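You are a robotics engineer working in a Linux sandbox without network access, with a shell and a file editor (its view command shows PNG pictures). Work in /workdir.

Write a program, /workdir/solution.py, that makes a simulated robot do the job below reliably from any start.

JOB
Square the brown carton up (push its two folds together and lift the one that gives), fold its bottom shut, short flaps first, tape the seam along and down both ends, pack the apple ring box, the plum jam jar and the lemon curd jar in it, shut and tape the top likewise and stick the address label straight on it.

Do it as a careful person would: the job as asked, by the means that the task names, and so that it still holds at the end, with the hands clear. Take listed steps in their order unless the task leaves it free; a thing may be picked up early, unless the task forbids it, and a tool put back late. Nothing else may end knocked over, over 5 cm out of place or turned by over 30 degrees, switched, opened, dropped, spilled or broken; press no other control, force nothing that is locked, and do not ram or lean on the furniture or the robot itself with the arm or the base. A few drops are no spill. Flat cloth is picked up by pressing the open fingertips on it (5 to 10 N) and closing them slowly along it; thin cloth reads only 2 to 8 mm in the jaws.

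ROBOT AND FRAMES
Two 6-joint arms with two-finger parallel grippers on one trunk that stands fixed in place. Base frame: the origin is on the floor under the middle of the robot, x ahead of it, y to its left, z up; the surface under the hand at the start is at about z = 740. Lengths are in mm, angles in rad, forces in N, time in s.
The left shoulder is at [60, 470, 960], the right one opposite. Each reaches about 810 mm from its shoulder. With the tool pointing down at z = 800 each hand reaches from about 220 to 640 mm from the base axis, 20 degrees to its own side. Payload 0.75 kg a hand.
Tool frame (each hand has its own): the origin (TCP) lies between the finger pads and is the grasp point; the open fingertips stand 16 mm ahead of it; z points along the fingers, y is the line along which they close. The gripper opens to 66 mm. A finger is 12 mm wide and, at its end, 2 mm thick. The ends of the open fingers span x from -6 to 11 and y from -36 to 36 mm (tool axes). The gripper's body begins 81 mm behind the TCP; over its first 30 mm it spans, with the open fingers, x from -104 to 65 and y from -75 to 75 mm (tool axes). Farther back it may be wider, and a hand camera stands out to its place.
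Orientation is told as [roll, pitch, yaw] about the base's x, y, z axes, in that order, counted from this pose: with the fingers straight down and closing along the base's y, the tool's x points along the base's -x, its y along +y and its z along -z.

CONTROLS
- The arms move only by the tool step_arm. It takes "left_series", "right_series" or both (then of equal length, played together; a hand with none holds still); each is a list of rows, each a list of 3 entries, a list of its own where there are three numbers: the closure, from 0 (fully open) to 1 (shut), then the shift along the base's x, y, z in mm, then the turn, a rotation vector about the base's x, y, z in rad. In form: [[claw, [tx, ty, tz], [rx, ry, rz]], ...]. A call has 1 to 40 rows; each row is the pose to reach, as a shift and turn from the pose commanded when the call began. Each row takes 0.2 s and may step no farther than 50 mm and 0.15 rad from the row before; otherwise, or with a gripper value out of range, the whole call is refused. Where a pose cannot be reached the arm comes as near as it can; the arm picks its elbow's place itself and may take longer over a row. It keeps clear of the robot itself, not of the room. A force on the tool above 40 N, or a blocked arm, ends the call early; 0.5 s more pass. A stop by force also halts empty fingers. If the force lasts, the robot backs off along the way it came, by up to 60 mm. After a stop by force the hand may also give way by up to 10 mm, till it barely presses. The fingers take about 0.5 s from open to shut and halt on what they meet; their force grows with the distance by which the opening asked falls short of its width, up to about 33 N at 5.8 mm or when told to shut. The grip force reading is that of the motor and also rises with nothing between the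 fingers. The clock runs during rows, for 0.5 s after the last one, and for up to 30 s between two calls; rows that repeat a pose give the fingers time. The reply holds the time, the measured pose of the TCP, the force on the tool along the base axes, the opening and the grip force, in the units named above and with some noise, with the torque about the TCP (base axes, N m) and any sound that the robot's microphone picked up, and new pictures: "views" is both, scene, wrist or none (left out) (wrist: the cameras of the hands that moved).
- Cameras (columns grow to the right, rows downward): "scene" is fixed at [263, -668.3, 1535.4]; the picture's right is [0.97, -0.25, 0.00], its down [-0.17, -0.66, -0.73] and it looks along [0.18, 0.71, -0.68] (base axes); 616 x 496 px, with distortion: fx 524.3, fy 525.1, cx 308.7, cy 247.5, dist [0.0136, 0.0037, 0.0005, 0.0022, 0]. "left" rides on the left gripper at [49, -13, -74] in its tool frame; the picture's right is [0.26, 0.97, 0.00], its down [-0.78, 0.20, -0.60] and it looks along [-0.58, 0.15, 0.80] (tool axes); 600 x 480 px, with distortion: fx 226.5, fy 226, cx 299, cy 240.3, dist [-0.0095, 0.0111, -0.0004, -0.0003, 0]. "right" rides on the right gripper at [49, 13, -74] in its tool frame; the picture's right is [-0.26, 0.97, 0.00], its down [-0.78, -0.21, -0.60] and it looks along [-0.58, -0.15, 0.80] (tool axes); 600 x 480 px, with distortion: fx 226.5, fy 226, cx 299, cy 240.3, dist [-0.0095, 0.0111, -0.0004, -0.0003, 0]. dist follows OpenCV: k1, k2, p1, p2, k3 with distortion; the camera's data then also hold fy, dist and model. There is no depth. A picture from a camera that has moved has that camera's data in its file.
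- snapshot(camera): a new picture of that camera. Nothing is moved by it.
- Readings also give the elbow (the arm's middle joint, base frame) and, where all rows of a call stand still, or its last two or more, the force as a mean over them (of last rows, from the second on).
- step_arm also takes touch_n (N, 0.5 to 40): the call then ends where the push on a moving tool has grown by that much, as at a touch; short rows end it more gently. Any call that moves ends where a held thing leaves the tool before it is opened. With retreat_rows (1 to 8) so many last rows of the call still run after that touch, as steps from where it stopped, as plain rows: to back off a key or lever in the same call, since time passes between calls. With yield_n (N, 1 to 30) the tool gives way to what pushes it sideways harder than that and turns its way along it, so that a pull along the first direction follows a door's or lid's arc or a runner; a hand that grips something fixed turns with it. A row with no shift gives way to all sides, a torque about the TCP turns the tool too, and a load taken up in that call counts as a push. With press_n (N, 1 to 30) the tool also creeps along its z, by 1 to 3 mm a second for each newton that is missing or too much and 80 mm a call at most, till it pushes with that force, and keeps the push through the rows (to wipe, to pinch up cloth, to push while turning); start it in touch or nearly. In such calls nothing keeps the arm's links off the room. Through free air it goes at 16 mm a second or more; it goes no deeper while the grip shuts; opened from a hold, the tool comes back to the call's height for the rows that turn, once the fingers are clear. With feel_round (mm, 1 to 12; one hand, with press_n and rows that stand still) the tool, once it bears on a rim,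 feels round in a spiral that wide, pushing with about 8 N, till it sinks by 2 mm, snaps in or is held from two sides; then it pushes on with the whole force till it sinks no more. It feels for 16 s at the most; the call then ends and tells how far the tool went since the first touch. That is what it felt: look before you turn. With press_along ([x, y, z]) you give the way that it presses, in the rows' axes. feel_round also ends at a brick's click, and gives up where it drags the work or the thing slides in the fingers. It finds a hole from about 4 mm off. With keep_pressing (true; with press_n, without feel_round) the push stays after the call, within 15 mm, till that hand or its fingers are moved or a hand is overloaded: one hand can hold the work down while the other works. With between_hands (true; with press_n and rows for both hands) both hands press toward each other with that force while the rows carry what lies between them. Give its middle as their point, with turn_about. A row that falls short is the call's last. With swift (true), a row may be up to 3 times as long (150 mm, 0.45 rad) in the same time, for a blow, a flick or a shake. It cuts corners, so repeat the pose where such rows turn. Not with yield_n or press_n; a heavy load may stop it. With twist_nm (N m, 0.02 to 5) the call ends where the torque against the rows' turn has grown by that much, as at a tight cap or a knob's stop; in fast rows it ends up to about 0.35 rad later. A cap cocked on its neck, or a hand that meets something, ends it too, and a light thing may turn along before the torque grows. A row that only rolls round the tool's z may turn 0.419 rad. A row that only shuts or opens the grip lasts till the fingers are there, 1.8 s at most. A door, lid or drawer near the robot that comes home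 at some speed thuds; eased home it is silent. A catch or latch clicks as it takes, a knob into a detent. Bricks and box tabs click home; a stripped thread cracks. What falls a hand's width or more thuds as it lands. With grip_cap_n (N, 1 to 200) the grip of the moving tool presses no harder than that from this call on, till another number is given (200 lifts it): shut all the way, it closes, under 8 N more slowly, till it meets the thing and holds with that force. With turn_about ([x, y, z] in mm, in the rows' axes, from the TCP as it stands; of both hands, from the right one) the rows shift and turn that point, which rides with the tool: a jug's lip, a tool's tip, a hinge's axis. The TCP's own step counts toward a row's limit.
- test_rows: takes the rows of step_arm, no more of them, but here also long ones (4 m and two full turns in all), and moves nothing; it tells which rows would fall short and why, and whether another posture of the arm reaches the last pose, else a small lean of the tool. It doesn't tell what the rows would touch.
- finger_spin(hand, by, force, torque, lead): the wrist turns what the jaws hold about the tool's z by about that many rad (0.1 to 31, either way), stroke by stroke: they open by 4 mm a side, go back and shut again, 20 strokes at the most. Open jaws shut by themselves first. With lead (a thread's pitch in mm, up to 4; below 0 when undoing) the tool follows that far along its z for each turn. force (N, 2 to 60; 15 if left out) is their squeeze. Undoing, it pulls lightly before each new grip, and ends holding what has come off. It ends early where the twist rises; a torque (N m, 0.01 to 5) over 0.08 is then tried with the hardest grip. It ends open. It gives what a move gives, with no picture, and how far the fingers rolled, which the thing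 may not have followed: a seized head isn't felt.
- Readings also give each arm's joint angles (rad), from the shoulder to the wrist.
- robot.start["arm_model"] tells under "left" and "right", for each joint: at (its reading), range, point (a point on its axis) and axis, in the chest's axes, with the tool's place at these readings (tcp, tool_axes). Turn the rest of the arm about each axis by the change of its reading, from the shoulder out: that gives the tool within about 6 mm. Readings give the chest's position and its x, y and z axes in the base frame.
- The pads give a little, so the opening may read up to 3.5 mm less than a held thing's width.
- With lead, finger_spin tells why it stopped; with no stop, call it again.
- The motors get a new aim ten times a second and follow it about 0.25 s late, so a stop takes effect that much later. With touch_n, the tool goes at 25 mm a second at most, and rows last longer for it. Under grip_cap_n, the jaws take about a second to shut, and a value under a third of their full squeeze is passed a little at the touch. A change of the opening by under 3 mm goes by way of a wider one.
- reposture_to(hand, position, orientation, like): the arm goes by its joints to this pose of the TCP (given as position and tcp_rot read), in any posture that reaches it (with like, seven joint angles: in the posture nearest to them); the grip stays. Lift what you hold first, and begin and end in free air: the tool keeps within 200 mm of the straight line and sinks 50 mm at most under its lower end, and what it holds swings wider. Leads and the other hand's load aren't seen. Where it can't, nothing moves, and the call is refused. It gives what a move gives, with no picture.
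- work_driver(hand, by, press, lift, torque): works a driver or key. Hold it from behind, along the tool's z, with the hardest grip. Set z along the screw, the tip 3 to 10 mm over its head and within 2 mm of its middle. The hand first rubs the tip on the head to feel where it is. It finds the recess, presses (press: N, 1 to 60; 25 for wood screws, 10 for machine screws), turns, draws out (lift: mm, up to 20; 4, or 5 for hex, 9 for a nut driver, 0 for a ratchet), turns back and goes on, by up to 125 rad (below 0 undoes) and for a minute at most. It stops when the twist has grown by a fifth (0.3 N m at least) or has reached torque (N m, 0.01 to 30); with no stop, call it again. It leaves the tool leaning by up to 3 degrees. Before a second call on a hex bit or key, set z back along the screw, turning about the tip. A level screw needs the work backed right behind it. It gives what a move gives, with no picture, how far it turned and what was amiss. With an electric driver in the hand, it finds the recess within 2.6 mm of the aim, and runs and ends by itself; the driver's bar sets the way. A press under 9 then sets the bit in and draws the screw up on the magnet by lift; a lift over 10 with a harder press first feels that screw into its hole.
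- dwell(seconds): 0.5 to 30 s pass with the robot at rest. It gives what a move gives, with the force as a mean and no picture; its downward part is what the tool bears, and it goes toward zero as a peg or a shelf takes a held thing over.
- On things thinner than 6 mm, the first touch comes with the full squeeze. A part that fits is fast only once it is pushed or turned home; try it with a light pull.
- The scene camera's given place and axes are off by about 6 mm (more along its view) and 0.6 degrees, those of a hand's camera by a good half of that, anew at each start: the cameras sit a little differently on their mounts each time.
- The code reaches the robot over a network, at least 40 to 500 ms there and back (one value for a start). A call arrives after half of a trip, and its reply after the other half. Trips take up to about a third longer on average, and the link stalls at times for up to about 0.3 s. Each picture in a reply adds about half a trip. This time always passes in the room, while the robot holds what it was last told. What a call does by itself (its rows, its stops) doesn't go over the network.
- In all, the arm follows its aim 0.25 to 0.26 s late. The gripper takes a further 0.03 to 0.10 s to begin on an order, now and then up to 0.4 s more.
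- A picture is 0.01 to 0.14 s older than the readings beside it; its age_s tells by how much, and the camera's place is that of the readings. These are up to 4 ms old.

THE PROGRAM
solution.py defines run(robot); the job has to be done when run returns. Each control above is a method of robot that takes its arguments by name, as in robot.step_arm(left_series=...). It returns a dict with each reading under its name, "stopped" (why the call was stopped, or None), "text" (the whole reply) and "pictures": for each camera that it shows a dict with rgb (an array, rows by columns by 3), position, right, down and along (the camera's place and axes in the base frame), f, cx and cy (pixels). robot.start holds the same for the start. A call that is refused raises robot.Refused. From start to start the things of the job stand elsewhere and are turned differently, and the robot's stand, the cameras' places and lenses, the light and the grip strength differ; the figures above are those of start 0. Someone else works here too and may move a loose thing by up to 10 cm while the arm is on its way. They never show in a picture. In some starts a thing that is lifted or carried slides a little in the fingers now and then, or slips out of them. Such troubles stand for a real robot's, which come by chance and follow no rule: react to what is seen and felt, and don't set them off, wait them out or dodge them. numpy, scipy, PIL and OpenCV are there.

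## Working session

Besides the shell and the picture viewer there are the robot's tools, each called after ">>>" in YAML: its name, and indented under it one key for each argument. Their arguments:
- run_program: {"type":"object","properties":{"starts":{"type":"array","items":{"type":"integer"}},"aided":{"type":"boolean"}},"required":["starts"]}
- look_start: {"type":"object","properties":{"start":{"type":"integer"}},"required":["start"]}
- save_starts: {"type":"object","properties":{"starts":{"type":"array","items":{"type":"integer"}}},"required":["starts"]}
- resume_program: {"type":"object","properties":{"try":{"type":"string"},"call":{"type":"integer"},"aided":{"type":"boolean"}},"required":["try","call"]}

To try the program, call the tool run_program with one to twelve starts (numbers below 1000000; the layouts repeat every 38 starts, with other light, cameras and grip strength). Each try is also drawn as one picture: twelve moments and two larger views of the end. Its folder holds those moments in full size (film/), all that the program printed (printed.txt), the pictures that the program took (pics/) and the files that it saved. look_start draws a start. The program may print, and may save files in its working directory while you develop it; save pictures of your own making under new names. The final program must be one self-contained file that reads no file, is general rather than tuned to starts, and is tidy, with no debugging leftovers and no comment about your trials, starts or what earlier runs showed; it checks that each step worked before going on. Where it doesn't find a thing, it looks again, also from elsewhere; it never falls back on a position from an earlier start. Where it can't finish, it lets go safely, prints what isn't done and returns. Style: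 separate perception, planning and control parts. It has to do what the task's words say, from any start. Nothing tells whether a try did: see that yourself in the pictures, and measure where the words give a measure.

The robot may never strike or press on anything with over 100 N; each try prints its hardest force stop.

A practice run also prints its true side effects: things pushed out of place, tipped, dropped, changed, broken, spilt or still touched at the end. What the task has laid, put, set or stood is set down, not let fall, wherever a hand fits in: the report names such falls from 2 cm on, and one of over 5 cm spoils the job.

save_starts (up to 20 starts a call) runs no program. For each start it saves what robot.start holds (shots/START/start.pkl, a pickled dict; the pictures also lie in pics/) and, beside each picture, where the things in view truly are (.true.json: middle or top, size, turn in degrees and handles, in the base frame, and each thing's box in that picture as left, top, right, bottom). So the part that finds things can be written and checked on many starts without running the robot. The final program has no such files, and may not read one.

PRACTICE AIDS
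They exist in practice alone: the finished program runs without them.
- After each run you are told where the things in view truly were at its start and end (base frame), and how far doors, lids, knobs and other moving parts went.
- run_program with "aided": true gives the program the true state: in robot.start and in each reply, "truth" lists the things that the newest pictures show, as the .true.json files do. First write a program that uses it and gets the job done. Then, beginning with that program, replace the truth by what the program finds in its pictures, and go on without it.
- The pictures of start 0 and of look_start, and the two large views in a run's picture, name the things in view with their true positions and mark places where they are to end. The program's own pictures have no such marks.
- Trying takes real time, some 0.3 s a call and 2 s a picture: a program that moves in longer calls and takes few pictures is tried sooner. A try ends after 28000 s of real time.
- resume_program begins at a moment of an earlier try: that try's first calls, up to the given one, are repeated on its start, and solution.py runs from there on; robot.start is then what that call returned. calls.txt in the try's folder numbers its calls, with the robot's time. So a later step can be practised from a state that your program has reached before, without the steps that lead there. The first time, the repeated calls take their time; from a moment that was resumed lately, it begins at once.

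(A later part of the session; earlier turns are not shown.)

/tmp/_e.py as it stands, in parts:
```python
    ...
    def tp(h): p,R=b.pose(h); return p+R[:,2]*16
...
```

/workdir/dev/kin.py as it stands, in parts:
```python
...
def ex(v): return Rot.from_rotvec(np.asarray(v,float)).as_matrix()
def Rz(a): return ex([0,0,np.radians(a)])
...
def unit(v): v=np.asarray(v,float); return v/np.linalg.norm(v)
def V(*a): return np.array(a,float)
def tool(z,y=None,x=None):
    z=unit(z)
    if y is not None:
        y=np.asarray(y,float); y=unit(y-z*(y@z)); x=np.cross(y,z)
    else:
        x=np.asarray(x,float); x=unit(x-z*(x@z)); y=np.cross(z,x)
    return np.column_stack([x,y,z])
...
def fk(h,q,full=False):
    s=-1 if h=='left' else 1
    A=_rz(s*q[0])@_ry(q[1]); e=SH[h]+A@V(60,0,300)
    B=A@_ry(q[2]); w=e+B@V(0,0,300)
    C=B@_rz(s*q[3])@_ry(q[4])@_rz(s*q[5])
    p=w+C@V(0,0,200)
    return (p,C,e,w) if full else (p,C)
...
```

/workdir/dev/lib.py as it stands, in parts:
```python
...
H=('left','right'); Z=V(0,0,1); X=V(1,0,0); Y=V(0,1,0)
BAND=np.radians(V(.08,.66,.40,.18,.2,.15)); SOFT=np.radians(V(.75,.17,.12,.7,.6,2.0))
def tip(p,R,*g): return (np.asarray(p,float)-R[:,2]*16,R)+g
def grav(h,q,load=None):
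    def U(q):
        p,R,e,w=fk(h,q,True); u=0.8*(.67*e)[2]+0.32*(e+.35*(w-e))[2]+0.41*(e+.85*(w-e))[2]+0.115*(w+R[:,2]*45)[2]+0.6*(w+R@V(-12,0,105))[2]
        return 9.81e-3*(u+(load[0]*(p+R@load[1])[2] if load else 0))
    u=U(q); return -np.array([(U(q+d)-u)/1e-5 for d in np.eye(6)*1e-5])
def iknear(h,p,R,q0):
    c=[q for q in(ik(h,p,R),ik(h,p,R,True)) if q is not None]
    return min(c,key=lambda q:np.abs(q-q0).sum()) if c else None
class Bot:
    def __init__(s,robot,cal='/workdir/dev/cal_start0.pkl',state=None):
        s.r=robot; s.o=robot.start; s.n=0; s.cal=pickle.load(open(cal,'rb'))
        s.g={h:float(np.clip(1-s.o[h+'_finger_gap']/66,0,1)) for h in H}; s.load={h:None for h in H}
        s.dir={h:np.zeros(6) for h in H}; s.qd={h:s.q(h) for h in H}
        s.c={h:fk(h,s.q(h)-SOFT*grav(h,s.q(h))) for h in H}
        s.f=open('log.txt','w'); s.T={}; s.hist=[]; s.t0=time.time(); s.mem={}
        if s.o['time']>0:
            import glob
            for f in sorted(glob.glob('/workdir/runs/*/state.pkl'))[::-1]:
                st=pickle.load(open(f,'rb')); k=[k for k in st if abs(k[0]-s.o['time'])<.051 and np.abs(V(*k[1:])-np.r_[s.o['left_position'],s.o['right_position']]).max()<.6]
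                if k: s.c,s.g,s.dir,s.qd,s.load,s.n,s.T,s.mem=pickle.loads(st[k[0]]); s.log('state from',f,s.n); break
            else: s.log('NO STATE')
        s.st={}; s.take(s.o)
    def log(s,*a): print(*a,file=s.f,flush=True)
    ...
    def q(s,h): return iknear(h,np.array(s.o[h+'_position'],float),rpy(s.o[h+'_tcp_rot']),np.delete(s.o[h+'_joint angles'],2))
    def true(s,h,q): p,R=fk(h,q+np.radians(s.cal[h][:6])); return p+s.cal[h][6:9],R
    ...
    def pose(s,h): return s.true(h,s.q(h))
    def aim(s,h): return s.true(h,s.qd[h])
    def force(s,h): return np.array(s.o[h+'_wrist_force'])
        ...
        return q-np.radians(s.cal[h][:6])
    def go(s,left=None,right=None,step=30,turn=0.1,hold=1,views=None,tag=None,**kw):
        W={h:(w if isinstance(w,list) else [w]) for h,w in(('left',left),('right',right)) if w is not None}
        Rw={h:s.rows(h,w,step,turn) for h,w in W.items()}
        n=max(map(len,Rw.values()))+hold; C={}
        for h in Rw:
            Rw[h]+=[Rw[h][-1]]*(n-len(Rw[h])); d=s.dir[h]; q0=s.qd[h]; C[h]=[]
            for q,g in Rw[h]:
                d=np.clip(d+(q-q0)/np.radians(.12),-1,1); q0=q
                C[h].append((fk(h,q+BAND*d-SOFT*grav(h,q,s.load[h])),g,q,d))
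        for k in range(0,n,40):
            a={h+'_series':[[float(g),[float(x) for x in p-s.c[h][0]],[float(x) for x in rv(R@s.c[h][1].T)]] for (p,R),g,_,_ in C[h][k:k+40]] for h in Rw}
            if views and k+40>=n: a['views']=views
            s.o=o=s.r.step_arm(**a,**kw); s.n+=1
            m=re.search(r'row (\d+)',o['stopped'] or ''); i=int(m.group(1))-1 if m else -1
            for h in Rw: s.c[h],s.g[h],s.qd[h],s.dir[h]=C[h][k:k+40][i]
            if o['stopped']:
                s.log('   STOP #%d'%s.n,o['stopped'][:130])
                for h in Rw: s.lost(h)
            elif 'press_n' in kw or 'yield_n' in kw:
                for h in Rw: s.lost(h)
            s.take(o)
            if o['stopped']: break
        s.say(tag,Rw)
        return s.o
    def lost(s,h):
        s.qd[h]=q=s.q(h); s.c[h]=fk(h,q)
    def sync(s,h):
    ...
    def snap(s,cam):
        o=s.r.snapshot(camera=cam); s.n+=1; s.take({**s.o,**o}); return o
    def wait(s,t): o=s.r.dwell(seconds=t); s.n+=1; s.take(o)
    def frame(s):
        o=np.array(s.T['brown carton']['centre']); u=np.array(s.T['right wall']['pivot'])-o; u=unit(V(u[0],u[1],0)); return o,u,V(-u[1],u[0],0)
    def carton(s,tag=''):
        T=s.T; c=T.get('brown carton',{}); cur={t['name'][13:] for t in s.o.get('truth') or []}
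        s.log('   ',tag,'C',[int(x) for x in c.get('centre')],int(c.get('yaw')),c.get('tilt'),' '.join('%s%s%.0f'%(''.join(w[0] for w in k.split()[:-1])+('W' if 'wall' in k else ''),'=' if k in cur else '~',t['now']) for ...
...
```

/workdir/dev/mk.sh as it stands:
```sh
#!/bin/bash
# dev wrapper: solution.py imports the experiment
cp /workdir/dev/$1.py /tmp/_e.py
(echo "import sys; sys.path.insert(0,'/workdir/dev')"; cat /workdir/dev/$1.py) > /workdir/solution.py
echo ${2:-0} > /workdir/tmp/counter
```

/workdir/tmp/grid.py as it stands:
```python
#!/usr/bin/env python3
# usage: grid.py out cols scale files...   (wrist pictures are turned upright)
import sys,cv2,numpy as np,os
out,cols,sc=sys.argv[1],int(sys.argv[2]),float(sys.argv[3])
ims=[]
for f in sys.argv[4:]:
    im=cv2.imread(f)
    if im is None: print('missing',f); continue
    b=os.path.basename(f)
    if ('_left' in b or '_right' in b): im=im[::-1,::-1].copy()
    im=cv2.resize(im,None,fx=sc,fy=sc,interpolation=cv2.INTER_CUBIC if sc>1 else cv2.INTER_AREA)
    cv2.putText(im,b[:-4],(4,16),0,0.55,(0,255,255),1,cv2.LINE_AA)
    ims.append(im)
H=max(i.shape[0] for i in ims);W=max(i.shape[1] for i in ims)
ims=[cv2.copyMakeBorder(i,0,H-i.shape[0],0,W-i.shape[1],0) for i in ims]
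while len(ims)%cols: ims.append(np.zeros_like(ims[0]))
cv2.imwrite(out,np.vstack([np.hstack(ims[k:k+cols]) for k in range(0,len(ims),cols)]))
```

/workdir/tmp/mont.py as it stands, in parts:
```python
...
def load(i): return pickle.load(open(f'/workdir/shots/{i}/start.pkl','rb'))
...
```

```bash
cd /workdir; python3 - <<'E'
import json,glob,numpy as np
for n in range(38):
    T={}
    for f in glob.glob(f'shots/{n}/pics/*.true.json'):
        for t in json.load(open(f))['things']: T[t['name']]=t
    def g(k):
        t=T.get(k); return '%4d%5d%5d'%(t['centre'][0],t['centre'][1],t.get('yaw',0)) if t else ' '*14
    def j(k):
        t=T.get(k); return '%4d%5d'%(t['centre'][0],t['centre'][1]) if t else ' '*9
    bw=T.get('brown carton back wall')
    print('%2d'%n,g('brown carton'),'|',j('brown carton back wall'),'|',g('apple ring box'),'|',j('plum jam jar'),'|',j('lemon curd jar'),'|',g('address label'),'|',g('blue tape gun'))
E
```

```text
 0  465  -14  -89 |  467 -174 |  408  199  111 |  296  109 |  309  197 |  569  248 -124 |               
 1  386  -99  -94 |  376 -259 |  561  125   14 |  293  258 |  355  160 |  497  257  -89 |               
 2  467 -153 -106 |  423 -306 |  487   88   -7 |  327  144 |  599   82 |  511  201  -94 |               
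 3  410 -145  -77 |  445 -301 |  453   57    2 |  325  125 |  421  177 |  546  197  -96 |               
 4  372 -158  -92 |  367 -318 |  427   75  -90 |  311   55 |  345  197 |  587  181 -113 |               
 5                |  354 -221 |  516  167  -13 |  309  331 |  416  266 |  591  298  -96 |               
 6                |  391 -331 |  543   11  -41 |  342   42 |  334  175 |  472  146  -92 |               
 7  403 -236  -76 |  441 -391 |  372  -45 -176 |  436  156 |  328   61 |  554  100  -87 |               
 8  507 -126 -107 |  461 -279 |  399   90   47 |  368  217 |  288   28 |  559  118  -82 |  453 -519   17
 9  418  -84 -101 |  387 -241 |  557   87  116 |  413  193 |  307  194 |  536  234  -96 |               
10  379  -35 -100 |  353 -193 |  358  375  -63 |  333  234 |  422  258 |  595  229 -103 |               
11  404 -132  -78 |  437 -288 |  394  123   89 |  486  209 |  324  212 |  632  125  -57 |               
12  404 -164  -90 |  403 -324 |  468   92  -93 |  384   46 |  364  158 |  615  121  -88 |               
13  463 -142 -119 |  386 -283 |  409   88 -177 |  569   77 |  375  177 |  523  194  -92 |               
14  310  -99  -86 |  321 -259 |  557  119   -4 |  385  110 |  293  236 |  431  233  -74 |               
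15                |  458 -332 |  410  172  173 |  418   60 |  329   23 |  556   98  -96 |               
16  467 -172  -85 |  482 -331 |  552   19    3 |  407   46 |  384  128 |  603  137 -100 |               
17  483 -169  -79 |  514 -326 |  443   53    8 |  303  -45 |  423  138 |  603  173  -63 |               
18  449 -143  -84 |  466 -302 |  597   48  -21 |  439   55 |  442  186 |  567  184  -84 |               
19  428 -159  -95 |  414 -319 |  353   61    5 |  307  254 |  432  147 |  583  158  -53 |               
20  453 -125 -107 |  407 -278 |  419   73   -3 |  427  154 |  329  145 |  556  169  -83 |               
21  417  -70  -91 |  416 -230 |  512  133  178 |  339  157 |  360  254 |  473  246  -83 |               
22  455  -49  -80 |  484 -206 |  452  211    8 |  360  126 |  303  273 |  618  238  -98 |               
23                |  522 -377 |  599  -63  172 |  540  155 |  399  158 |  632   88  -90 |               
24  364  -50  -89 |  367 -210 |  395  256  -85 |  504  176 |  286  241 |  513  293  -83 |               
25  463 -105  -76 |  502 -260 |  615  114    1 |  410  206 |  447  130 |  567  232  -86 |               
26  354 -156 -102 |  320 -313 |  374  108   80 |  338  232 |  284   69 |  536  131 -120 |               
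27  379  -32  -92 |  374 -192 |  394  198  144 |  451  325 |  309  315 |  604  286  -86 |               
28  453 -186  -66 |           |  318   18  104 |  543   17 |  352  218 |  481  143  -65 |               
29  422 -117  -90 |  422 -277 |  322  160  161 |  492   54 |  596   71 |  532  188  -90 |               
30                |  422 -334 |  494   55   11 |  311   75 |  418  152 |  607   61 -104 |               
31  455 -149  -83 |  474 -308 |  627   71 -180 |  300   65 |  358  167 |  577  180  -90 |               
32                |  500 -304 |  581   86  175 |  444   78 |  356  179 |  524  207  -97 |               
33  422 -150  -76 |  461 -305 |  453   34    0 |  327   36 |  422  126 |  586  140  -78 |               
34  427  -73  -76 |  465 -228 |  631  118   -1 |  429  223 |  324  212 |  564  233  -94 |               
35  472  -98  -83 |  491 -256 |  656  109  -88 |  412  213 |  453  112 |  531  257  -92 |               
36  404  -86  -82 |  426 -245 |  491  197  -78 |  371  259 |  632  130 |  625  253  -92 |               
37  398 -149  -84 |  414 -308 |  385  250 -103 |  430  141 |  616   58 |  564  189  -93 |               
```

```bash
cd /workdir; python3 - <<'E'
s=open('dev/lib.py').read()
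s=s.replace("def iknear(","""def torque(h,q,F,at=V(0,0,16)):
    def P(q): p,R=fk(h,q); return p+R@at
    p=P(q); return np.array([(P(q+d)-p)@F/1e-5 for d in np.eye(6)*1e-5])*1e-3
def iknear(""")
s=s.replace("s.dir={h:np.zeros(6) for h in H};","s.push={h:np.zeros(3) for h in H}; s.dir={h:np.zeros(6) for h in H};")
s=s.replace("s.c,s.g,s.dir,s.qd,s.load,s.n,s.T,s.mem","s.c,s.g,s.dir,s.qd,s.load,s.n,s.T,s.mem,s.push")
s=s.replace("views=None,tag=None,**kw):","views=None,tag=None,fl=None,fr=None,least=1,**kw):")
s=s.replace("n=max(map(len,Rw.values()))+hold; C={}","m=max(least,*map(len,Rw.values())); n=m+hold; C={}; F1={'left':fl,'right':fr}")
s=s.replace("""            for q,g in Rw[h]:
""","""            for i,(q,g) in enumerate(Rw[h]):
                f=s.push[h] if F1[h] is None else s.push[h]+(F1[h]-s.push[h])*min(1,(i+1)/m)
""")
s=s.replace("C[h].append((fk(h,q+BAND*d-SOFT*grav(h,q,s.load[h])),g,q,d))","C[h].append((fk(h,q+BAND*d+SOFT*(torque(h,q,f)-grav(h,q,s.load[h]))),g,q,d,f))")
s=s.replace("for (p,R),g,_,_ in C","for (p,R),g,*_ in C")
s=s.replace("s.c[h],s.g[h],s.qd[h],s.dir[h]=C","s.c[h],s.g[h],s.qd[h],s.dir[h],s.push[h]=C")
s=s.replace("s.qd[h]=q=s.q(h); s.c[h]=fk(h,q)","s.qd[h]=q=s.q(h); s.c[h]=fk(h,q); s.push[h]=np.zeros(3)")
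s=s.replace("np.abs(V(*k[1:])-np.r_[s.o['left_position'],s.o['right_position']]).max()<.6","np.abs(V(*k[1:])-np.r_[s.o['left_position'],s.o['right_position']]).max()<3").replace("<.051","<.6")
s=s.replace("    def frame(s):","    def tp(s,h): p,R=s.pose(h); return p+R[:,2]*16\n    def frame(s):")
open('dev/lib.py','w').write(s)
E
cat > dev/e5.py <<'E'
from lib import *
def run(robot):
    b=Bot(robot)
    def th(): return b.T['left wall']['now']
    o,u,v=b.frame(); o[2]=742
    def RL(t): t=np.radians(t); return tool(u*np.sin(t)-Z*np.cos(t),y=v)
    def RR(t): t=np.radians(t); return tool(-u*np.sin(t)-Z*np.cos(t),y=-v)
    def dirn(a): return u*np.cos(np.radians(a))+Z*np.sin(np.radians(a))
    def st(t): b.log(t,'L',b.tp('left').round(),b.force('left').round(),'R',b.tp('right').round(),b.force('right').round(),'th',th(),b.T['brown carton']['centre'],b.T['brown carton']['tilt'])
    L=o-u*105; Rf=o+u*265
    b.go(left=[tip(L-u*16+Z*150,RL(10),.3)],right=[tip(Rf+u*16+Z*150,RR(20),.3)],hold=3)
    b.go(left=tip(L-u*16+Z*20,RL(15)),right=tip(Rf+u*16+Z*20,RR(20)),hold=2)
    b.go(left=tip(L-u*12-Z*2,RL(15)),right=tip(Rf+u*12+Z*2,RR(20)),step=6)
    b.go(left=tip(L-u*8-Z*1,RL(15)),right=tip(Rf+u*8+Z*3,RR(20)),fl=u*10,fr=-u*10,least=5,step=6);st('in')
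    b.go(left=tip(L-u*8+Z*20,RL(18)),right=tip(Rf+u*8+Z*25,RR(20)),step=6);st('up')
    L=L+V(-110,-50,0); Rf=Rf+V(-110,-50,0)
    b.go(left=tip(L-u*8+Z*20,RL(18)),right=tip(Rf+u*8+Z*25,RR(20)),step=12);st('moved')
    for f in (16,20,23,26,29,32,35):
        b.go(left=(None,),right=(None,),fl=u*f,fr=-u*f,least=3,hold=3); st('f%d'%f)
        if th()>5 or b.o['stopped']: break
    if th()<5: return
    piv=L+u*210
    for a,ph,f,tl,tr,vw in ((50,18,12,18,20,0),(60,24,10,18,20,0),(75,30,10,18,20,0),(90,37,10,20,22,1),(105,42,10,24,20,0),(115,45,10,28,20,1),(105,42,6,24,20,0),(90,37,4,20,20,0),(80,25,3,20,20,0),(70,15,2,20,20,1),(60,5,2,20,20,0),(50,0,1,20,20,1)):
        l=piv+210*dirn(180-ph); r=piv+160*dirn(a-ph); d=unit(l-r)
        b.go(left=tip(l+d*8-Z*3,RL(tl)),right=tip(r-d*8-Z*3,RR(tr)),fl=-d*f,fr=d*f,step=8,views='scene' if vw else None); st('a%d'%a)
        if th()<5: return
    b.go(left=(b.aim('left')[0]-u*30+Z*30,),right=(b.aim('right')[0]+u*80,),step=8,views='scene'); b.carton()
    b.wait(10); b.snap('scene'); b.carton()
E
dev/mk.sh e5
```

```text
(no output)
```

>>> run_program:
  starts: [0]
  aided: true

```text
start 0: the program ran to its end; ended at 30 s after 13 calls; force stops 0; side effects: pc carton is still touched; pc carton right is still touched; pc carton left is still touched; picture: runs/018_start0/film.png
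truly, at the start (base frame, mm): brown carton middle [465.0, -14.0, 744.0], turned -89.0 degrees; apple ring box middle [408.0, 199.0, 771.0], turned 111.0 degrees; brown carton inside top [422.0, -15.0, 825.0], turned -89.0 degrees; plum jam jar middle [296.0, 109.0, 775.0], turned 28.0 degrees; lemon curd jar middle [309.0, 197.0, 775.0], turned 20.0 degrees; address label middle [569.0, 248.0, 815.0], turned -124.0 degrees; brown carton left bottom flap middle [379.0, 9.0, 750.0], turned to 0.0 degrees (shut 90.0, open 0.0); brown carton front bottom flap middle [376.0, -16.0, 744.0], turned to 0.0 degrees (shut 90.0, open 0.0); brown carton back bottom flap middle [379.0, -176.0, 753.0], turned to 0.0 degrees (shut 90.0, open 0.0); brown carton left wall middle [464.0, 11.0, 750.0], turned to 2.0 degrees (shut 90.0, open 0.0); brown carton right bottom flap middle [383.0, -201.0, 747.0], turned to -0.0 degrees (shut 90.0, open 0.0); brown carton back wall middle [467.0, -174.0, 753.0], turned to 178.0 degrees (shut 90.0, open 0.0); brown carton right wall middle [468.0, -199.0, 747.0], turned to 2.0 degrees (shut 90.0, open 0.0); brown carton left top flap middle [549.0, 13.0, 750.0], turned to 0.0 degrees (shut 90.0, open 0.0); brown carton front top flap middle [553.0, -12.0, 744.0], turned to 0.0 degrees (shut 90.0, open 0.0); brown carton back top flap middle [556.0, -172.0, 753.0], turned to 0.0 degrees (shut 90.0, open 0.0)
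truly, at the end (base frame, mm): brown carton middle [353.0, -66.0, 762.0], turned -90.0 degrees; apple ring box middle [407.0, 201.0, 771.0], turned 110.0 degrees; brown carton inside top [311.0, -66.0, 843.0], turned -90.0 degrees; plum jam jar middle [295.0, 108.0, 775.0], turned 23.0 degrees; lemon curd jar middle [309.0, 197.0, 775.0], turned 20.0 degrees; address label middle [569.0, 248.0, 815.0], turned -124.0 degrees; brown carton left wall middle [353.0, -41.0, 768.0], turned to 2.0 degrees (shut 90.0, open 0.0); brown carton right wall middle [354.0, -251.0, 766.0], turned to 2.0 degrees (shut 90.0, open 0.0); brown carton back wall middle [354.0, -226.0, 772.0], turned to 178.0 degrees (shut 90.0, open 0.0); brown carton left bottom flap middle [268.0, -41.0, 768.0], turned to 0.0 degrees (shut 90.0, open 0.0); brown carton right top flap middle [439.0, -251.0, 766.0], turned to -0.0 degrees (shut 90.0, open 0.0); brown carton right bottom flap middle [269.0, -252.0, 765.0], turned to -0.0 degrees (shut 90.0, open 0.0); brown carton left top flap middle [438.0, -41.0, 769.0], turned to 0.0 degrees (shut 90.0, open 0.0); brown carton front bottom flap middle [264.0, -67.0, 761.0], turned to 0.0 degrees (shut 90.0, open 0.0); brown carton back top flap middle [443.0, -226.0, 773.0], turned to 0.0 degrees (shut 90.0, open 0.0); brown carton back bottom flap middle [265.0, -226.0, 772.0], turned to 0.0 degrees (shut 90.0, open 0.0)
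truly, parts that move: brown carton left bottom flap turns from 90 (shut) to 0 (open) degrees: 0 at the start, 0 to 0 on the way, 0 at the end; brown carton front bottom flap turns from 90 (shut) to 0 (open) degrees: 0 at the start, 0 to 0 on the way, 0 at the end; brown carton back bottom flap turns from 90 (shut) to 0 (open) degrees: 0 at the start, 0 to 0 on the way, 0 at the end; brown carton left wall turns from 90 (shut) to 0 (open) degrees: 2 at the start, 2 to 2 on the way, 2 at the end; brown carton right bottom flap turns from 90 (shut) to 0 (open) degrees: -0 at the start, -0 to -0 on the way, -0 at the end; brown carton back wall turns from 90 (shut) to 0 (open) degrees: 178 at the start, 178 to 178 on the way, 178 at the end; brown carton right wall turns from 90 (shut) to 0 (open) degrees: 2 at the start, 2 to 2 on the way, 2 at the end; brown carton left top flap turns from 90 (shut) to 0 (open) degrees: 0 at the start, 0 to 0 on the way, 0 at the end
```

```bash
cd /workdir; R=$(tmp/L); cat $R/log.txt; python3 tmp/grid.py tmp/a.png 3 0.75 $(ls $R/pics/*_scene.png | tail -n 6)
```

```text
in L [458.  85. 744.] [1. 6. 4.] R [ 470. -290.  746.] [ -5. -12.   9.] th 2.0 [466.0, -23.0, 744.0] 0
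up L [458.  92. 758.] [ 6.  1. -4.] R [ 468. -283.  765.] [ 3. -6. -3.] th 2.0 [465.0, -16.0, 759.0] 1
moved L [351.  44. 762.] [ 2.  4. -4.] R [ 357. -332.  764.] [ 5. -6. -3.] th 2.0 [357.0, -65.0, 762.0] 0
f16 L [348.  43. 761.] [ 2.  8. -4.] R [ 356. -332.  764.] [ 5. -9. -4.] th 2.0 [355.0, -66.0, 761.0] 0
f20 L [348.  43. 761.] [ 2. 12. -3.] R [ 356. -332.  764.] [  4. -13.  -3.] th 2.0 [354.0, -66.0, 761.0] 0
f23 L [347.  43. 761.] [ 1. 18. -3.] R [ 355. -332.  765.] [  3. -18.  -3.] th 2.0 [354.0, -66.0, 761.0] 0
f26 L [347.  42. 762.] [ 2. 18. -2.] R [ 355. -333.  765.] [  3. -20.  -3.] th 2.0 [354.0, -66.0, 762.0] 0
f29 L [347.  42. 761.] [ 3. 19. -2.] R [ 355. -333.  765.] [  3. -22.  -4.] th 2.0 [354.0, -66.0, 761.0] 0
f32 L [347.  42. 761.] [ 1. 24. -3.] R [ 355. -333.  765.] [  5. -26.  -4.] th 2.0 [354.0, -66.0, 762.0] 0
f35 L [346.  42. 762.] [-1. 29. -2.] R [ 355. -333.  765.] [  2. -28.  -3.] th 2.0 [353.0, -66.0, 762.0] 0
```

```bash
cd /workdir; sed -i 's/for f in (16,20,23,26,29,32,35):/for f in (25,35,39,42,45,48,52):/' dev/e5.py; dev/mk.sh e5
```

```text
(no output)
```

>>> run_program:
  starts: [0]
  aided: true

```text
start 0: the program ran to its end; ended at 22 s after 9 calls; force stops 0; side effects: pc carton is still touched; pc carton right is still touched; pc carton left is still touched; pc jam is still touched; picture: runs/019_start0/film.png
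truly, at the start (base frame, mm): brown carton middle [465.0, -14.0, 744.0], turned -89.0 degrees; apple ring box middle [408.0, 199.0, 771.0], turned 111.0 degrees; brown carton inside top [422.0, -15.0, 825.0], turned -89.0 degrees; plum jam jar middle [296.0, 109.0, 775.0], turned 28.0 degrees; lemon curd jar middle [309.0, 197.0, 775.0], turned 20.0 degrees; address label middle [569.0, 248.0, 815.0], turned -124.0 degrees; brown carton left bottom flap middle [379.0, 9.0, 750.0], turned to 0.0 degrees (shut 90.0, open 0.0); brown carton front bottom flap middle [376.0, -16.0, 744.0], turned to 0.0 degrees (shut 90.0, open 0.0); brown carton back bottom flap middle [379.0, -176.0, 753.0], turned to 0.0 degrees (shut 90.0, open 0.0); brown carton left wall middle [464.0, 11.0, 750.0], turned to 2.0 degrees (shut 90.0, open 0.0); brown carton right bottom flap middle [383.0, -201.0, 747.0], turned to -0.0 degrees (shut 90.0, open 0.0); brown carton back wall middle [467.0, -174.0, 753.0], turned to 178.0 degrees (shut 90.0, open 0.0); brown carton right wall middle [468.0, -199.0, 747.0], turned to 2.0 degrees (shut 90.0, open 0.0); brown carton left top flap middle [549.0, 13.0, 750.0], turned to 0.0 degrees (shut 90.0, open 0.0); brown carton front top flap middle [553.0, -12.0, 744.0], turned to 0.0 degrees (shut 90.0, open 0.0); brown carton back top flap middle [556.0, -172.0, 753.0], turned to 0.0 degrees (shut 90.0, open 0.0)
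truly, at the end (base frame, mm): brown carton middle [354.0, -65.0, 761.0], turned -90.0 degrees; apple ring box middle [407.0, 201.0, 771.0], turned 110.0 degrees; brown carton inside top [312.0, -65.0, 842.0], turned -90.0 degrees; plum jam jar middle [295.0, 109.0, 775.0], turned 27.0 degrees; lemon curd jar middle [309.0, 197.0, 775.0], turned 20.0 degrees; address label middle [569.0, 248.0, 815.0], turned -124.0 degrees; brown carton left wall middle [354.0, -40.0, 767.0], turned to 2.0 degrees (shut 90.0, open 0.0); brown carton right wall middle [355.0, -251.0, 765.0], turned to 2.0 degrees (shut 90.0, open 0.0); brown carton back wall middle [355.0, -225.0, 772.0], turned to 178.0 degrees (shut 90.0, open 0.0); brown carton left bottom flap middle [269.0, -41.0, 767.0], turned to 0.0 degrees (shut 90.0, open 0.0); brown carton right top flap middle [440.0, -250.0, 765.0], turned to -0.0 degrees (shut 90.0, open 0.0); brown carton right bottom flap middle [270.0, -251.0, 765.0], turned to -0.0 degrees (shut 90.0, open 0.0); brown carton left top flap middle [439.0, -40.0, 767.0], turned to 0.0 degrees (shut 90.0, open 0.0); brown carton front bottom flap middle [266.0, -66.0, 761.0], turned to 0.0 degrees (shut 90.0, open 0.0); brown carton back top flap middle [444.0, -225.0, 772.0], turned to 0.0 degrees (shut 90.0, open 0.0); brown carton back bottom flap middle [266.0, -226.0, 772.0], turned to 0.0 degrees (shut 90.0, open 0.0)
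truly, parts that move: brown carton left bottom flap turns from 90 (shut) to 0 (open) degrees: 0 at the start, 0 to 0 on the way, 0 at the end; brown carton front bottom flap turns from 90 (shut) to 0 (open) degrees: 0 at the start, 0 to 0 on the way, 0 at the end; brown carton back bottom flap turns from 90 (shut) to 0 (open) degrees: 0 at the start, 0 to 0 on the way, 0 at the end; brown carton left wall turns from 90 (shut) to 0 (open) degrees: 2 at the start, 2 to 2 on the way, 2 at the end; brown carton right bottom flap turns from 90 (shut) to 0 (open) degrees: -0 at the start, -0 to -0 on the way, -0 at the end; brown carton back wall turns from 90 (shut) to 0 (open) degrees: 178 at the start, 178 to 178 on the way, 178 at the end; brown carton right wall turns from 90 (shut) to 0 (open) degrees: 2 at the start, 2 to 2 on the way, 2 at the end; brown carton left top flap turns from 90 (shut) to 0 (open) degrees: 0 at the start, 0 to 0 on the way, 0 at the end
```

```bash
cd /workdir; R=$(tmp/L); cat $R/log.txt
```

```text
in L [459.  88. 745.] [-1.  8.  4.] R [ 470. -287.  746.] [ -6. -12.   7.] th 2.0 [466.0, -20.0, 744.0] 0
up L [458.  91. 758.] [ 5.  2. -4.] R [ 467. -283.  764.] [ 2. -7. -4.] th 2.0 [465.0, -16.0, 758.0] 1
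moved L [350.  44. 760.] [ 4.  2. -4.] R [ 355. -331.  764.] [ 4. -5. -3.] th 2.0 [356.0, -65.0, 760.0] 0
f25 L [348.  43. 760.] [ 4. 14. -2.] R [ 355. -332.  765.] [  2. -19.  -4.] th 2.0 [355.0, -65.0, 761.0] 1
f35 L [348.  43. 760.] [ 2. 25. -2.] R [ 355. -331.  765.] [  5. -27.  -3.] th 2.0 [354.0, -65.0, 761.0] 1
   STOP #9 stopped in row 5 (right hand): the arm was blocked (hand on something outside); the commanded pose is now the measured one
f39 L [348.  43. 761.] [ 3. -4. -0.] R [ 355. -332.  765.] [-1. -0. -1.] th 2.0 [354.0, -65.0, 761.0] 0
```

```bash
cd /workdir; sed -i 's/SOFT=np.radians(V(.75,/SOFT=np.radians(V(.95,/' dev/lib.py; cat > dev/e5.py <<'E'
from lib import *
def run(robot):
    b=Bot(robot)
    def th(): return b.T['left wall']['now']
    o,u,v=b.frame(); o[2]=742
    def RL(t,yaw=0,roll=0): t=np.radians(t); return ex(u*np.radians(-roll))@Rz(yaw)@tool(u*np.sin(t)-Z*np.cos(t),y=v)
    def RR(t): t=np.radians(t); return tool(-u*np.sin(t)-Z*np.cos(t),y=-v)
    def dirn(a): return u*np.cos(np.radians(a))+Z*np.sin(np.radians(a))
    def st(t): b.log(t,'L',b.tp('left').round(),b.force('left').round(),'R',b.tp('right').round(),b.force('right').round(),'th',th(),b.T['brown carton']['centre'],b.T['brown carton']['tilt'],'fb',b.T['front bottom flap']['now'])
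    L=o-u*105; Rf=o+u*265; s=-v*66; yw=5
    b.go(left=[tip(L+s-u*18+Z*150,RL(8),.1)],right=[tip(Rf+u*16+Z*150,RR(20),.3)],hold=3)
    b.go(left=tip(L+s-u*18+Z*20,RL(8,yw)),right=tip(Rf+u*16+Z*20,RR(20)),hold=2)
    b.go(left=tip(L+s-u*14-Z*4,RL(8,yw)),right=tip(Rf+u*12+Z*2,RR(20)),step=6)
    b.go(left=tip(L+s-u*8-Z*3,RL(8,yw)),right=tip(Rf+u*8+Z*3,RR(20)),fl=u*8,fr=-u*8,least=5,step=6);st('in')
    b.go(left=tip(L+s-u*8+Z*20,RL(10,yw)),right=tip(Rf+u*8+Z*25,RR(20)),step=6);st('up')
    b.go(left=tip(L+s-u*8+Z*25,RL(10,yw,8)),least=3,views='wrist');st('roll')
    for f in (11,14,17,20):
        b.go(left=(None,),right=(None,),fl=u*f,fr=-u*f,least=3,hold=3); st('f%d'%f)
        if th()>5 or b.o['stopped']: break
    if th()<5: return
    piv=L+u*210
    for a,ph,f,tl,tr,vw in ((35,14,10,14,20,0),(50,20,10,18,20,0),(60,24,10,18,20,0),(75,30,10,18,20,0),(90,37,10,20,22,1),(105,42,10,24,20,0),(115,45,10,28,20,1),(105,42,6,24,20,0),(90,37,4,20,20,0),(80,25,3,20,20,0),(70,15,2,20,20,1),(60,5,2,20,20,0),(50,0,1,20,20,1)):
        l=piv+210*dirn(180-ph); r=piv+160*dirn(a-ph); d=unit(l-r)
        b.go(left=tip(l+s+d*8-Z*3,RL(tl,-6)),right=tip(r-d*8-Z*3,RR(tr)),fl=-d*f,fr=d*f,step=8,views='scene' if vw else None); st('a%d'%a)
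        if th()<5: return
    b.go(left=(b.aim('left')[0]-u*30+Z*30,),right=(b.aim('right')[0]+u*80,),step=8,views='scene'); b.carton()
    b.wait(10); b.snap('scene'); b.carton()
E
dev/mk.sh e5
```

```text
(no output)
```

>>> run_program:
  starts: [0]
  aided: true

```text
start 0: the program ran to its end; ended at 23 s after 10 calls; force stops 0; side effects: pc carton right is still touched; pc carton back is still touched; pc carton left is still touched; pc carton left bottom is still touched; picture: runs/020_start0/film.png
truly, at the start (base frame, mm): brown carton middle [465.0, -14.0, 744.0], turned -89.0 degrees; apple ring box middle [408.0, 199.0, 771.0], turned 111.0 degrees; brown carton inside top [422.0, -15.0, 825.0], turned -89.0 degrees; plum jam jar middle [296.0, 109.0, 775.0], turned 28.0 degrees; lemon curd jar middle [309.0, 197.0, 775.0], turned 20.0 degrees; address label middle [569.0, 248.0, 815.0], turned -124.0 degrees; brown carton left bottom flap middle [379.0, 9.0, 750.0], turned to 0.0 degrees (shut 90.0, open 0.0); brown carton front bottom flap middle [376.0, -16.0, 744.0], turned to 0.0 degrees (shut 90.0, open 0.0); brown carton back bottom flap middle [379.0, -176.0, 753.0], turned to 0.0 degrees (shut 90.0, open 0.0); brown carton left wall middle [464.0, 11.0, 750.0], turned to 2.0 degrees (shut 90.0, open 0.0); brown carton right bottom flap middle [383.0, -201.0, 747.0], turned to -0.0 degrees (shut 90.0, open 0.0); brown carton back wall middle [467.0, -174.0, 753.0], turned to 178.0 degrees (shut 90.0, open 0.0); brown carton right wall middle [468.0, -199.0, 747.0], turned to 2.0 degrees (shut 90.0, open 0.0); brown carton left top flap middle [549.0, 13.0, 750.0], turned to 0.0 degrees (shut 90.0, open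 0.0); brown carton front top flap middle [553.0, -12.0, 744.0], turned to 0.0 degrees (shut 90.0, open 0.0); brown carton back top flap middle [556.0, -172.0, 753.0], turned to 0.0 degrees (shut 90.0, open 0.0)
truly, at the end (base frame, mm): brown carton middle [460.0, -12.0, 758.0], turned -86.0 degrees; apple ring box middle [408.0, 199.0, 771.0], turned 111.0 degrees; brown carton inside top [427.0, -14.0, 844.0], turned -86.0 degrees; plum jam jar middle [296.0, 109.0, 775.0], turned 28.0 degrees; lemon curd jar middle [309.0, 197.0, 775.0], turned 20.0 degrees; address label middle [569.0, 248.0, 815.0], turned -124.0 degrees; brown carton left bottom flap middle [375.0, 7.0, 774.0], turned to -0.1 degrees (shut 90.0, open 0.0); brown carton right wall middle [473.0, -197.0, 762.0], turned to 2.0 degrees (shut 90.0, open 0.0); brown carton left wall middle [459.0, 13.0, 764.0], turned to 2.0 degrees (shut 90.0, open 0.0); brown carton front bottom flap middle [372.0, -19.0, 768.0], turned to 0.1 degrees (shut 90.0, open 0.0); brown carton back wall middle [472.0, -172.0, 768.0], turned to 178.0 degrees (shut 90.0, open 0.0); brown carton right bottom flap middle [389.0, -203.0, 771.0], turned to -0.0 degrees (shut 90.0, open 0.0); brown carton right top flap middle [557.0, -191.0, 753.0], turned to -0.0 degrees (shut 90.0, open 0.0); brown carton back bottom flap middle [384.0, -178.0, 778.0], turned to 0.0 degrees (shut 90.0, open 0.0); brown carton back top flap middle [560.0, -166.0, 759.0], turned to 0.0 degrees (shut 90.0, open 0.0); brown carton left top flap middle [543.0, 19.0, 755.0], turned to 0.0 degrees (shut 90.0, open 0.0)
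truly, parts that move: brown carton left bottom flap turns from 90 (shut) to 0 (open) degrees: 0 at the start, -0.1 to 0.4 on the way, -0.1 at the end; brown carton front bottom flap turns from 90 (shut) to 0 (open) degrees: 0 at the start, 0 to 0.1 on the way, 0.1 at the end; brown carton back bottom flap turns from 90 (shut) to 0 (open) degrees: 0 at the start, 0 to 0 on the way, 0 at the end; brown carton left wall turns from 90 (shut) to 0 (open) degrees: 2 at the start, 2 to 2 on the way, 2 at the end; brown carton right bottom flap turns from 90 (shut) to 0 (open) degrees: -0 at the start, -0 to -0 on the way, -0 at the end; brown carton back wall turns from 90 (shut) to 0 (open) degrees: 178 at the start, 178 to 178 on the way, 178 at the end; brown carton right wall turns from 90 (shut) to 0 (open) degrees: 2 at the start, 2 to 2 on the way, 2 at the end; brown carton left top flap turns from 90 (shut) to 0 (open) degrees: 0 at the start, 0 to 0 on the way, 0 at the end
```

```bash
cd /workdir; R=$(tmp/L); cat $R/log.txt;  python3 tmp/grid.py tmp/a.png 2 1 $(ls $R/pics/*.png | tail -n +4 | head -4)
```

```text
in L [391.  86. 742.] [0. 7. 3.] R [ 470. -286.  746.] [-2. -9.  6.] th 2.0 [462.0, -17.0, 744.0] 0 fb 0.0
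up L [388.  92. 758.] [ 4.  0. -4.] R [ 464. -279.  763.] [ 2. -5. -4.] th 2.0 [458.0, -11.0, 755.0] 5 fb 0.0
roll L [392.  91. 768.] [-4.  9.  1.] R [ 465. -279.  764.] [ 2. -6. -4.] th 2.0 [460.0, -12.0, 758.0] 7 fb 0.1
f11 L [392.  91. 767.] [-4. 14.  1.] R [ 466. -279.  765.] [ 4. -9. -3.] th 2.0 [460.0, -12.0, 758.0] 6 fb 0.1
f14 L [392.  91. 767.] [-5. 17.  1.] R [ 466. -279.  765.] [  5. -11.  -3.] th 2.0 [460.0, -12.0, 758.0] 6 fb 0.1
f17 L [391.  91. 767.] [-1. 17.  1.] R [ 465. -280.  765.] [  6. -16.  -3.] th 2.0 [460.0, -12.0, 758.0] 6 fb 0.1
f20 L [391.  90. 766.] [-3. 20.  1.] R [ 466. -280.  766.] [  4. -19.  -3.] th 2.0 [460.0, -12.0, 758.0] 6 fb 0.1
```

View /workdir/tmp/a.png

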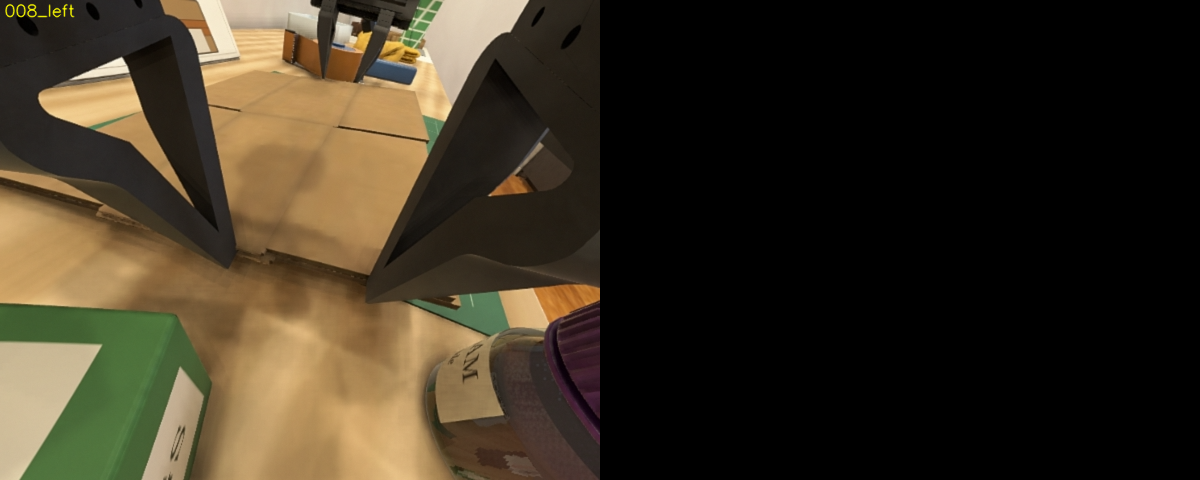

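```bash
cd /workdir; python3 -c "
import cv2,numpy as np
im=cv2.imread('runs/020_start0/pics/008_left.png')[::-1,::-1]
g=lambda a:(255*np.clip(a/200.,0,1)**.7).astype('uint8')
a=cv2.resize(g(im[230:300,222:382]),None,fx=7,fy=7,interpolation=cv2.INTER_CUBIC)
b=cv2.resize(g(im[165:245,0:160]),None,fx=7,fy=7,interpolation=cv2.INTER_CUBIC)
cv2.imwrite('tmp/a.png',np.vstack([a,b]))"
```

```text
(no output)
```

View /workdir/tmp/a.png

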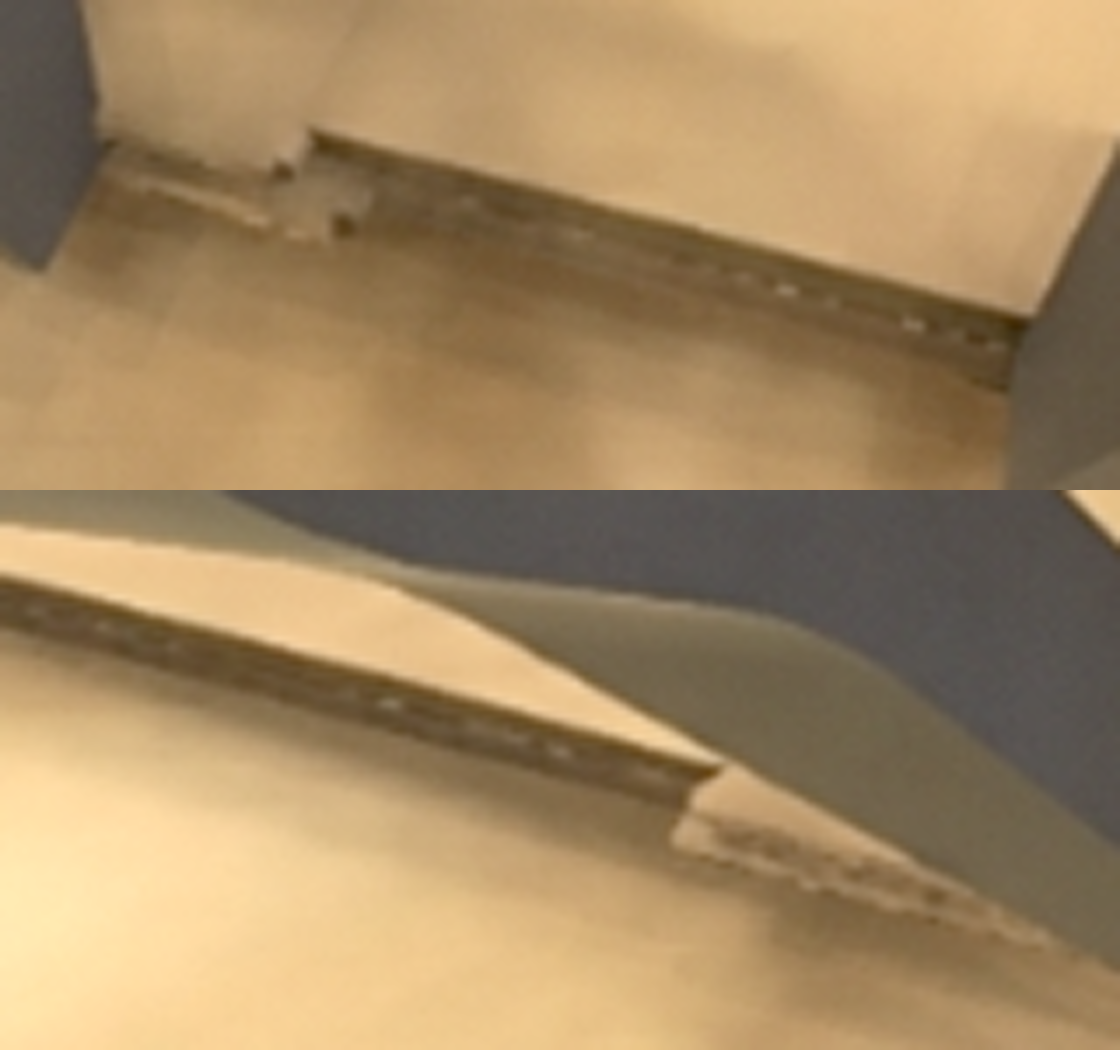

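```bash
cd /workdir; cat >> dev/lib.py <<'E'
def settle(b,n=2,tol=.6,**aims):
    for _ in range(n):
        W={}
        for h,(p,R,*g) in aims.items():
            e=b.pose(h)[0]-p
            if np.abs(e).max()>tol: W[h]=(b.aim(h)[0]-e,R)
        if not W: return
        b.go(**W,hold=1)
E
cat > dev/e5.py <<'E'
from lib import *
def run(robot):
    b=Bot(robot)
    def th(): return b.T['left wall']['now']
    def cz(): p,R=b.pose('right'); return (p+R@V(-3.3,0,16))[2]
    def st(t): b.log(t,'L',b.tp('left').round(),b.force('left').round(),'R',b.tp('right').round(),b.force('right').round(),'cz',cz().round(1),'th',th(),b.T['brown carton']['centre'],'hinge',b.T['back wall']['pivot'][2])
    for n,dz in enumerate((0,1.5,-1.5,3,0)):
        o,u,v=b.frame(); o[2]=742
        def RL(t): t=np.radians(t); return tool(u*np.sin(t)-Z*np.cos(t),y=v)
        def RR(t): t=np.radians(t); return tool(-u*np.sin(t)-Z*np.cos(t),y=-v)
        def dirn(a): return u*np.cos(np.radians(a))+Z*np.sin(np.radians(a))
        L=o-u*105; Rf=o+u*265; zr=8.9+dz-2.1; b.log('== dz',dz)
        if n==0: b.go(left=[tip(L-u*16+Z*150,RL(10),.4)],right=[tip(Rf+u*16+Z*150,RR(20),.4)],hold=3)
        b.go(left=tip(L-u*14+Z*20,RL(15)),right=tip(Rf+u*12+Z*20,RR(40)),fl=0*u,fr=0*u,hold=2)
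        a=tip(Rf+u*8+Z*zr,RR(40))
        b.go(left=tip(L-u*6-Z*4,RL(15)),right=a,step=6); settle(b,right=a); st('hov')
        b.go(left=tip(L-u*3-Z*4,RL(15)),right=(b.aim('right')[0]-u*6,),fl=u*6,fr=-u*8,least=4,step=6);st('in')
        for ph,f in ((4,12),(8,16),(12,19)):
            b.go(right=tip(L+dirn(ph)*372+Z*zr,RR(40)),fl=u*f*.7,fr=-dirn(ph)*f,step=8); st('p%d'%ph)
            if th()>5: break
        if th()>5: break
        b.go(right=tip(Rf+u*2+Z*(zr+2),RR(40)),fl=u*5,fr=-u*7,step=8)
    else: return
    o,u,v=b.frame(); o[2]=742; piv=o+u*105
    for a,ph,f,tl,tr,vw in ((35,3,10,15,40,0),(50,10,10,18,35,0),(60,20,10,18,30,0),(75,30,10,18,25,0),(90,37,10,20,22,1),(105,42,10,24,20,0),(115,45,10,28,20,1),(105,42,6,24,20,0),(90,37,4,20,20,0),(80,25,3,20,20,0),(70,15,2,20,20,1),(60,5,2,20,20,0),(50,0,1,20,20,1)):
        l=piv+210*dirn(180-ph); r=piv+160*dirn(a-ph); d=unit(l-r)
        b.go(left=tip(l+d*5-Z*0,RL(tl)),right=tip(r-d*4+Z*1,RR(tr)),fl=-d*f,fr=d*f,step=8,views='scene' if vw else None); st('a%d'%a)
        if th()<5: return
    b.go(left=(b.aim('left')[0]-u*30+Z*30,),right=(b.aim('right')[0]+u*80,),step=8,views='scene'); b.carton()
    b.wait(10); b.snap('scene'); b.carton()
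E
dev/mk.sh e5
```

```text
(no output)
```

>>> run_program:
  starts: [0]
  aided: true

```text
start 0: the program ran to its end; ended at 56 s after 24 calls; force stops 0; side effects: none; picture: runs/021_start0/film.png
truly, at the start (base frame, mm): brown carton middle [465.0, -14.0, 744.0], turned -89.0 degrees; apple ring box middle [408.0, 199.0, 771.0], turned 111.0 degrees; brown carton inside top [422.0, -15.0, 825.0], turned -89.0 degrees; plum jam jar middle [296.0, 109.0, 775.0], turned 28.0 degrees; lemon curd jar middle [309.0, 197.0, 775.0], turned 20.0 degrees; address label middle [569.0, 248.0, 815.0], turned -124.0 degrees; brown carton left bottom flap middle [379.0, 9.0, 750.0], turned to 0.0 degrees (shut 90.0, open 0.0); brown carton front bottom flap middle [376.0, -16.0, 744.0], turned to 0.0 degrees (shut 90.0, open 0.0); brown carton back bottom flap middle [379.0, -176.0, 753.0], turned to 0.0 degrees (shut 90.0, open 0.0); brown carton left wall middle [464.0, 11.0, 750.0], turned to 2.0 degrees (shut 90.0, open 0.0); brown carton right bottom flap middle [383.0, -201.0, 747.0], turned to -0.0 degrees (shut 90.0, open 0.0); brown carton back wall middle [467.0, -174.0, 753.0], turned to 178.0 degrees (shut 90.0, open 0.0); brown carton right wall middle [468.0, -199.0, 747.0], turned to 2.0 degrees (shut 90.0, open 0.0); brown carton left top flap middle [549.0, 13.0, 750.0], turned to 0.0 degrees (shut 90.0, open 0.0); brown carton front top flap middle [553.0, -12.0, 744.0], turned to 0.0 degrees (shut 90.0, open 0.0); brown carton back top flap middle [556.0, -172.0, 753.0], turned to 0.0 degrees (shut 90.0, open 0.0)
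truly, at the end (base frame, mm): brown carton middle [458.0, -13.0, 744.0], turned -89.0 degrees; apple ring box middle [405.0, 211.0, 771.0], turned 109.0 degrees; brown carton inside top [416.0, -14.0, 825.0], turned -89.0 degrees; plum jam jar middle [296.0, 109.0, 775.0], turned 28.0 degrees; lemon curd jar middle [309.0, 197.0, 775.0], turned 20.0 degrees; address label middle [569.0, 248.0, 815.0], turned -124.0 degrees; brown carton left wall middle [457.0, 44.0, 810.0], turned to 52.4 degrees (shut 90.0, open 0.0); brown carton left top flap middle [542.0, 45.0, 810.0], turned to 0.0 degrees (shut 90.0, open 0.0); brown carton left bottom flap middle [373.0, 43.0, 810.0], turned to 0.0 degrees (shut 90.0, open 0.0); brown carton right wall middle [460.0, -169.0, 808.0], turned to 52.4 degrees (shut 90.0, open 0.0); label feeder middle [590.0, 233.0, 777.0], turned -124.0 degrees; brown carton right top flap middle [545.0, -168.0, 808.0], turned to -0.0 degrees (shut 90.0, open 0.0); brown carton front bottom flap middle [369.0, -15.0, 744.0], turned to 0.1 degrees (shut 90.0, open 0.0); brown carton back wall middle [459.0, -111.0, 874.0], turned to 127.6 degrees (shut 90.0, open 0.0); blue tape gun middle [487.0, -477.0, 769.0], turned 19.0 degrees; brown carton back top flap middle [548.0, -110.0, 874.0], turned to 0.0 degrees (shut 90.0, open 0.0)
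truly, parts that move: brown carton left bottom flap turns from 90 (shut) to 0 (open) degrees: 0 at the start, 0 to 0 on the way, 0 at the end; brown carton front bottom flap turns from 90 (shut) to 0 (open) degrees: 0 at the start, 0 to 0.1 on the way, 0.1 at the end; brown carton back bottom flap turns from 90 (shut) to 0 (open) degrees: 0 at the start, 0 to 0 on the way, 0 at the end; brown carton left wall turns from 90 (shut) to 0 (open) degrees: 2 at the start, 2 to 126.2 on the way, 52.4 at the end; brown carton right bottom flap turns from 90 (shut) to 0 (open) degrees: -0 at the start, -0 to -0 on the way, -0 at the end; brown carton back wall turns from 90 (shut) to 0 (open) degrees: 178 at the start, 53.8 to 178 on the way, 127.6 at the end; brown carton right wall turns from 90 (shut) to 0 (open) degrees: 2 at the start, 2 to 126.2 on the way, 52.4 at the end; brown carton left top flap turns from 90 (shut) to 0 (open) degrees: 0 at the start, 0 to 0 on the way, 0 at the end
```

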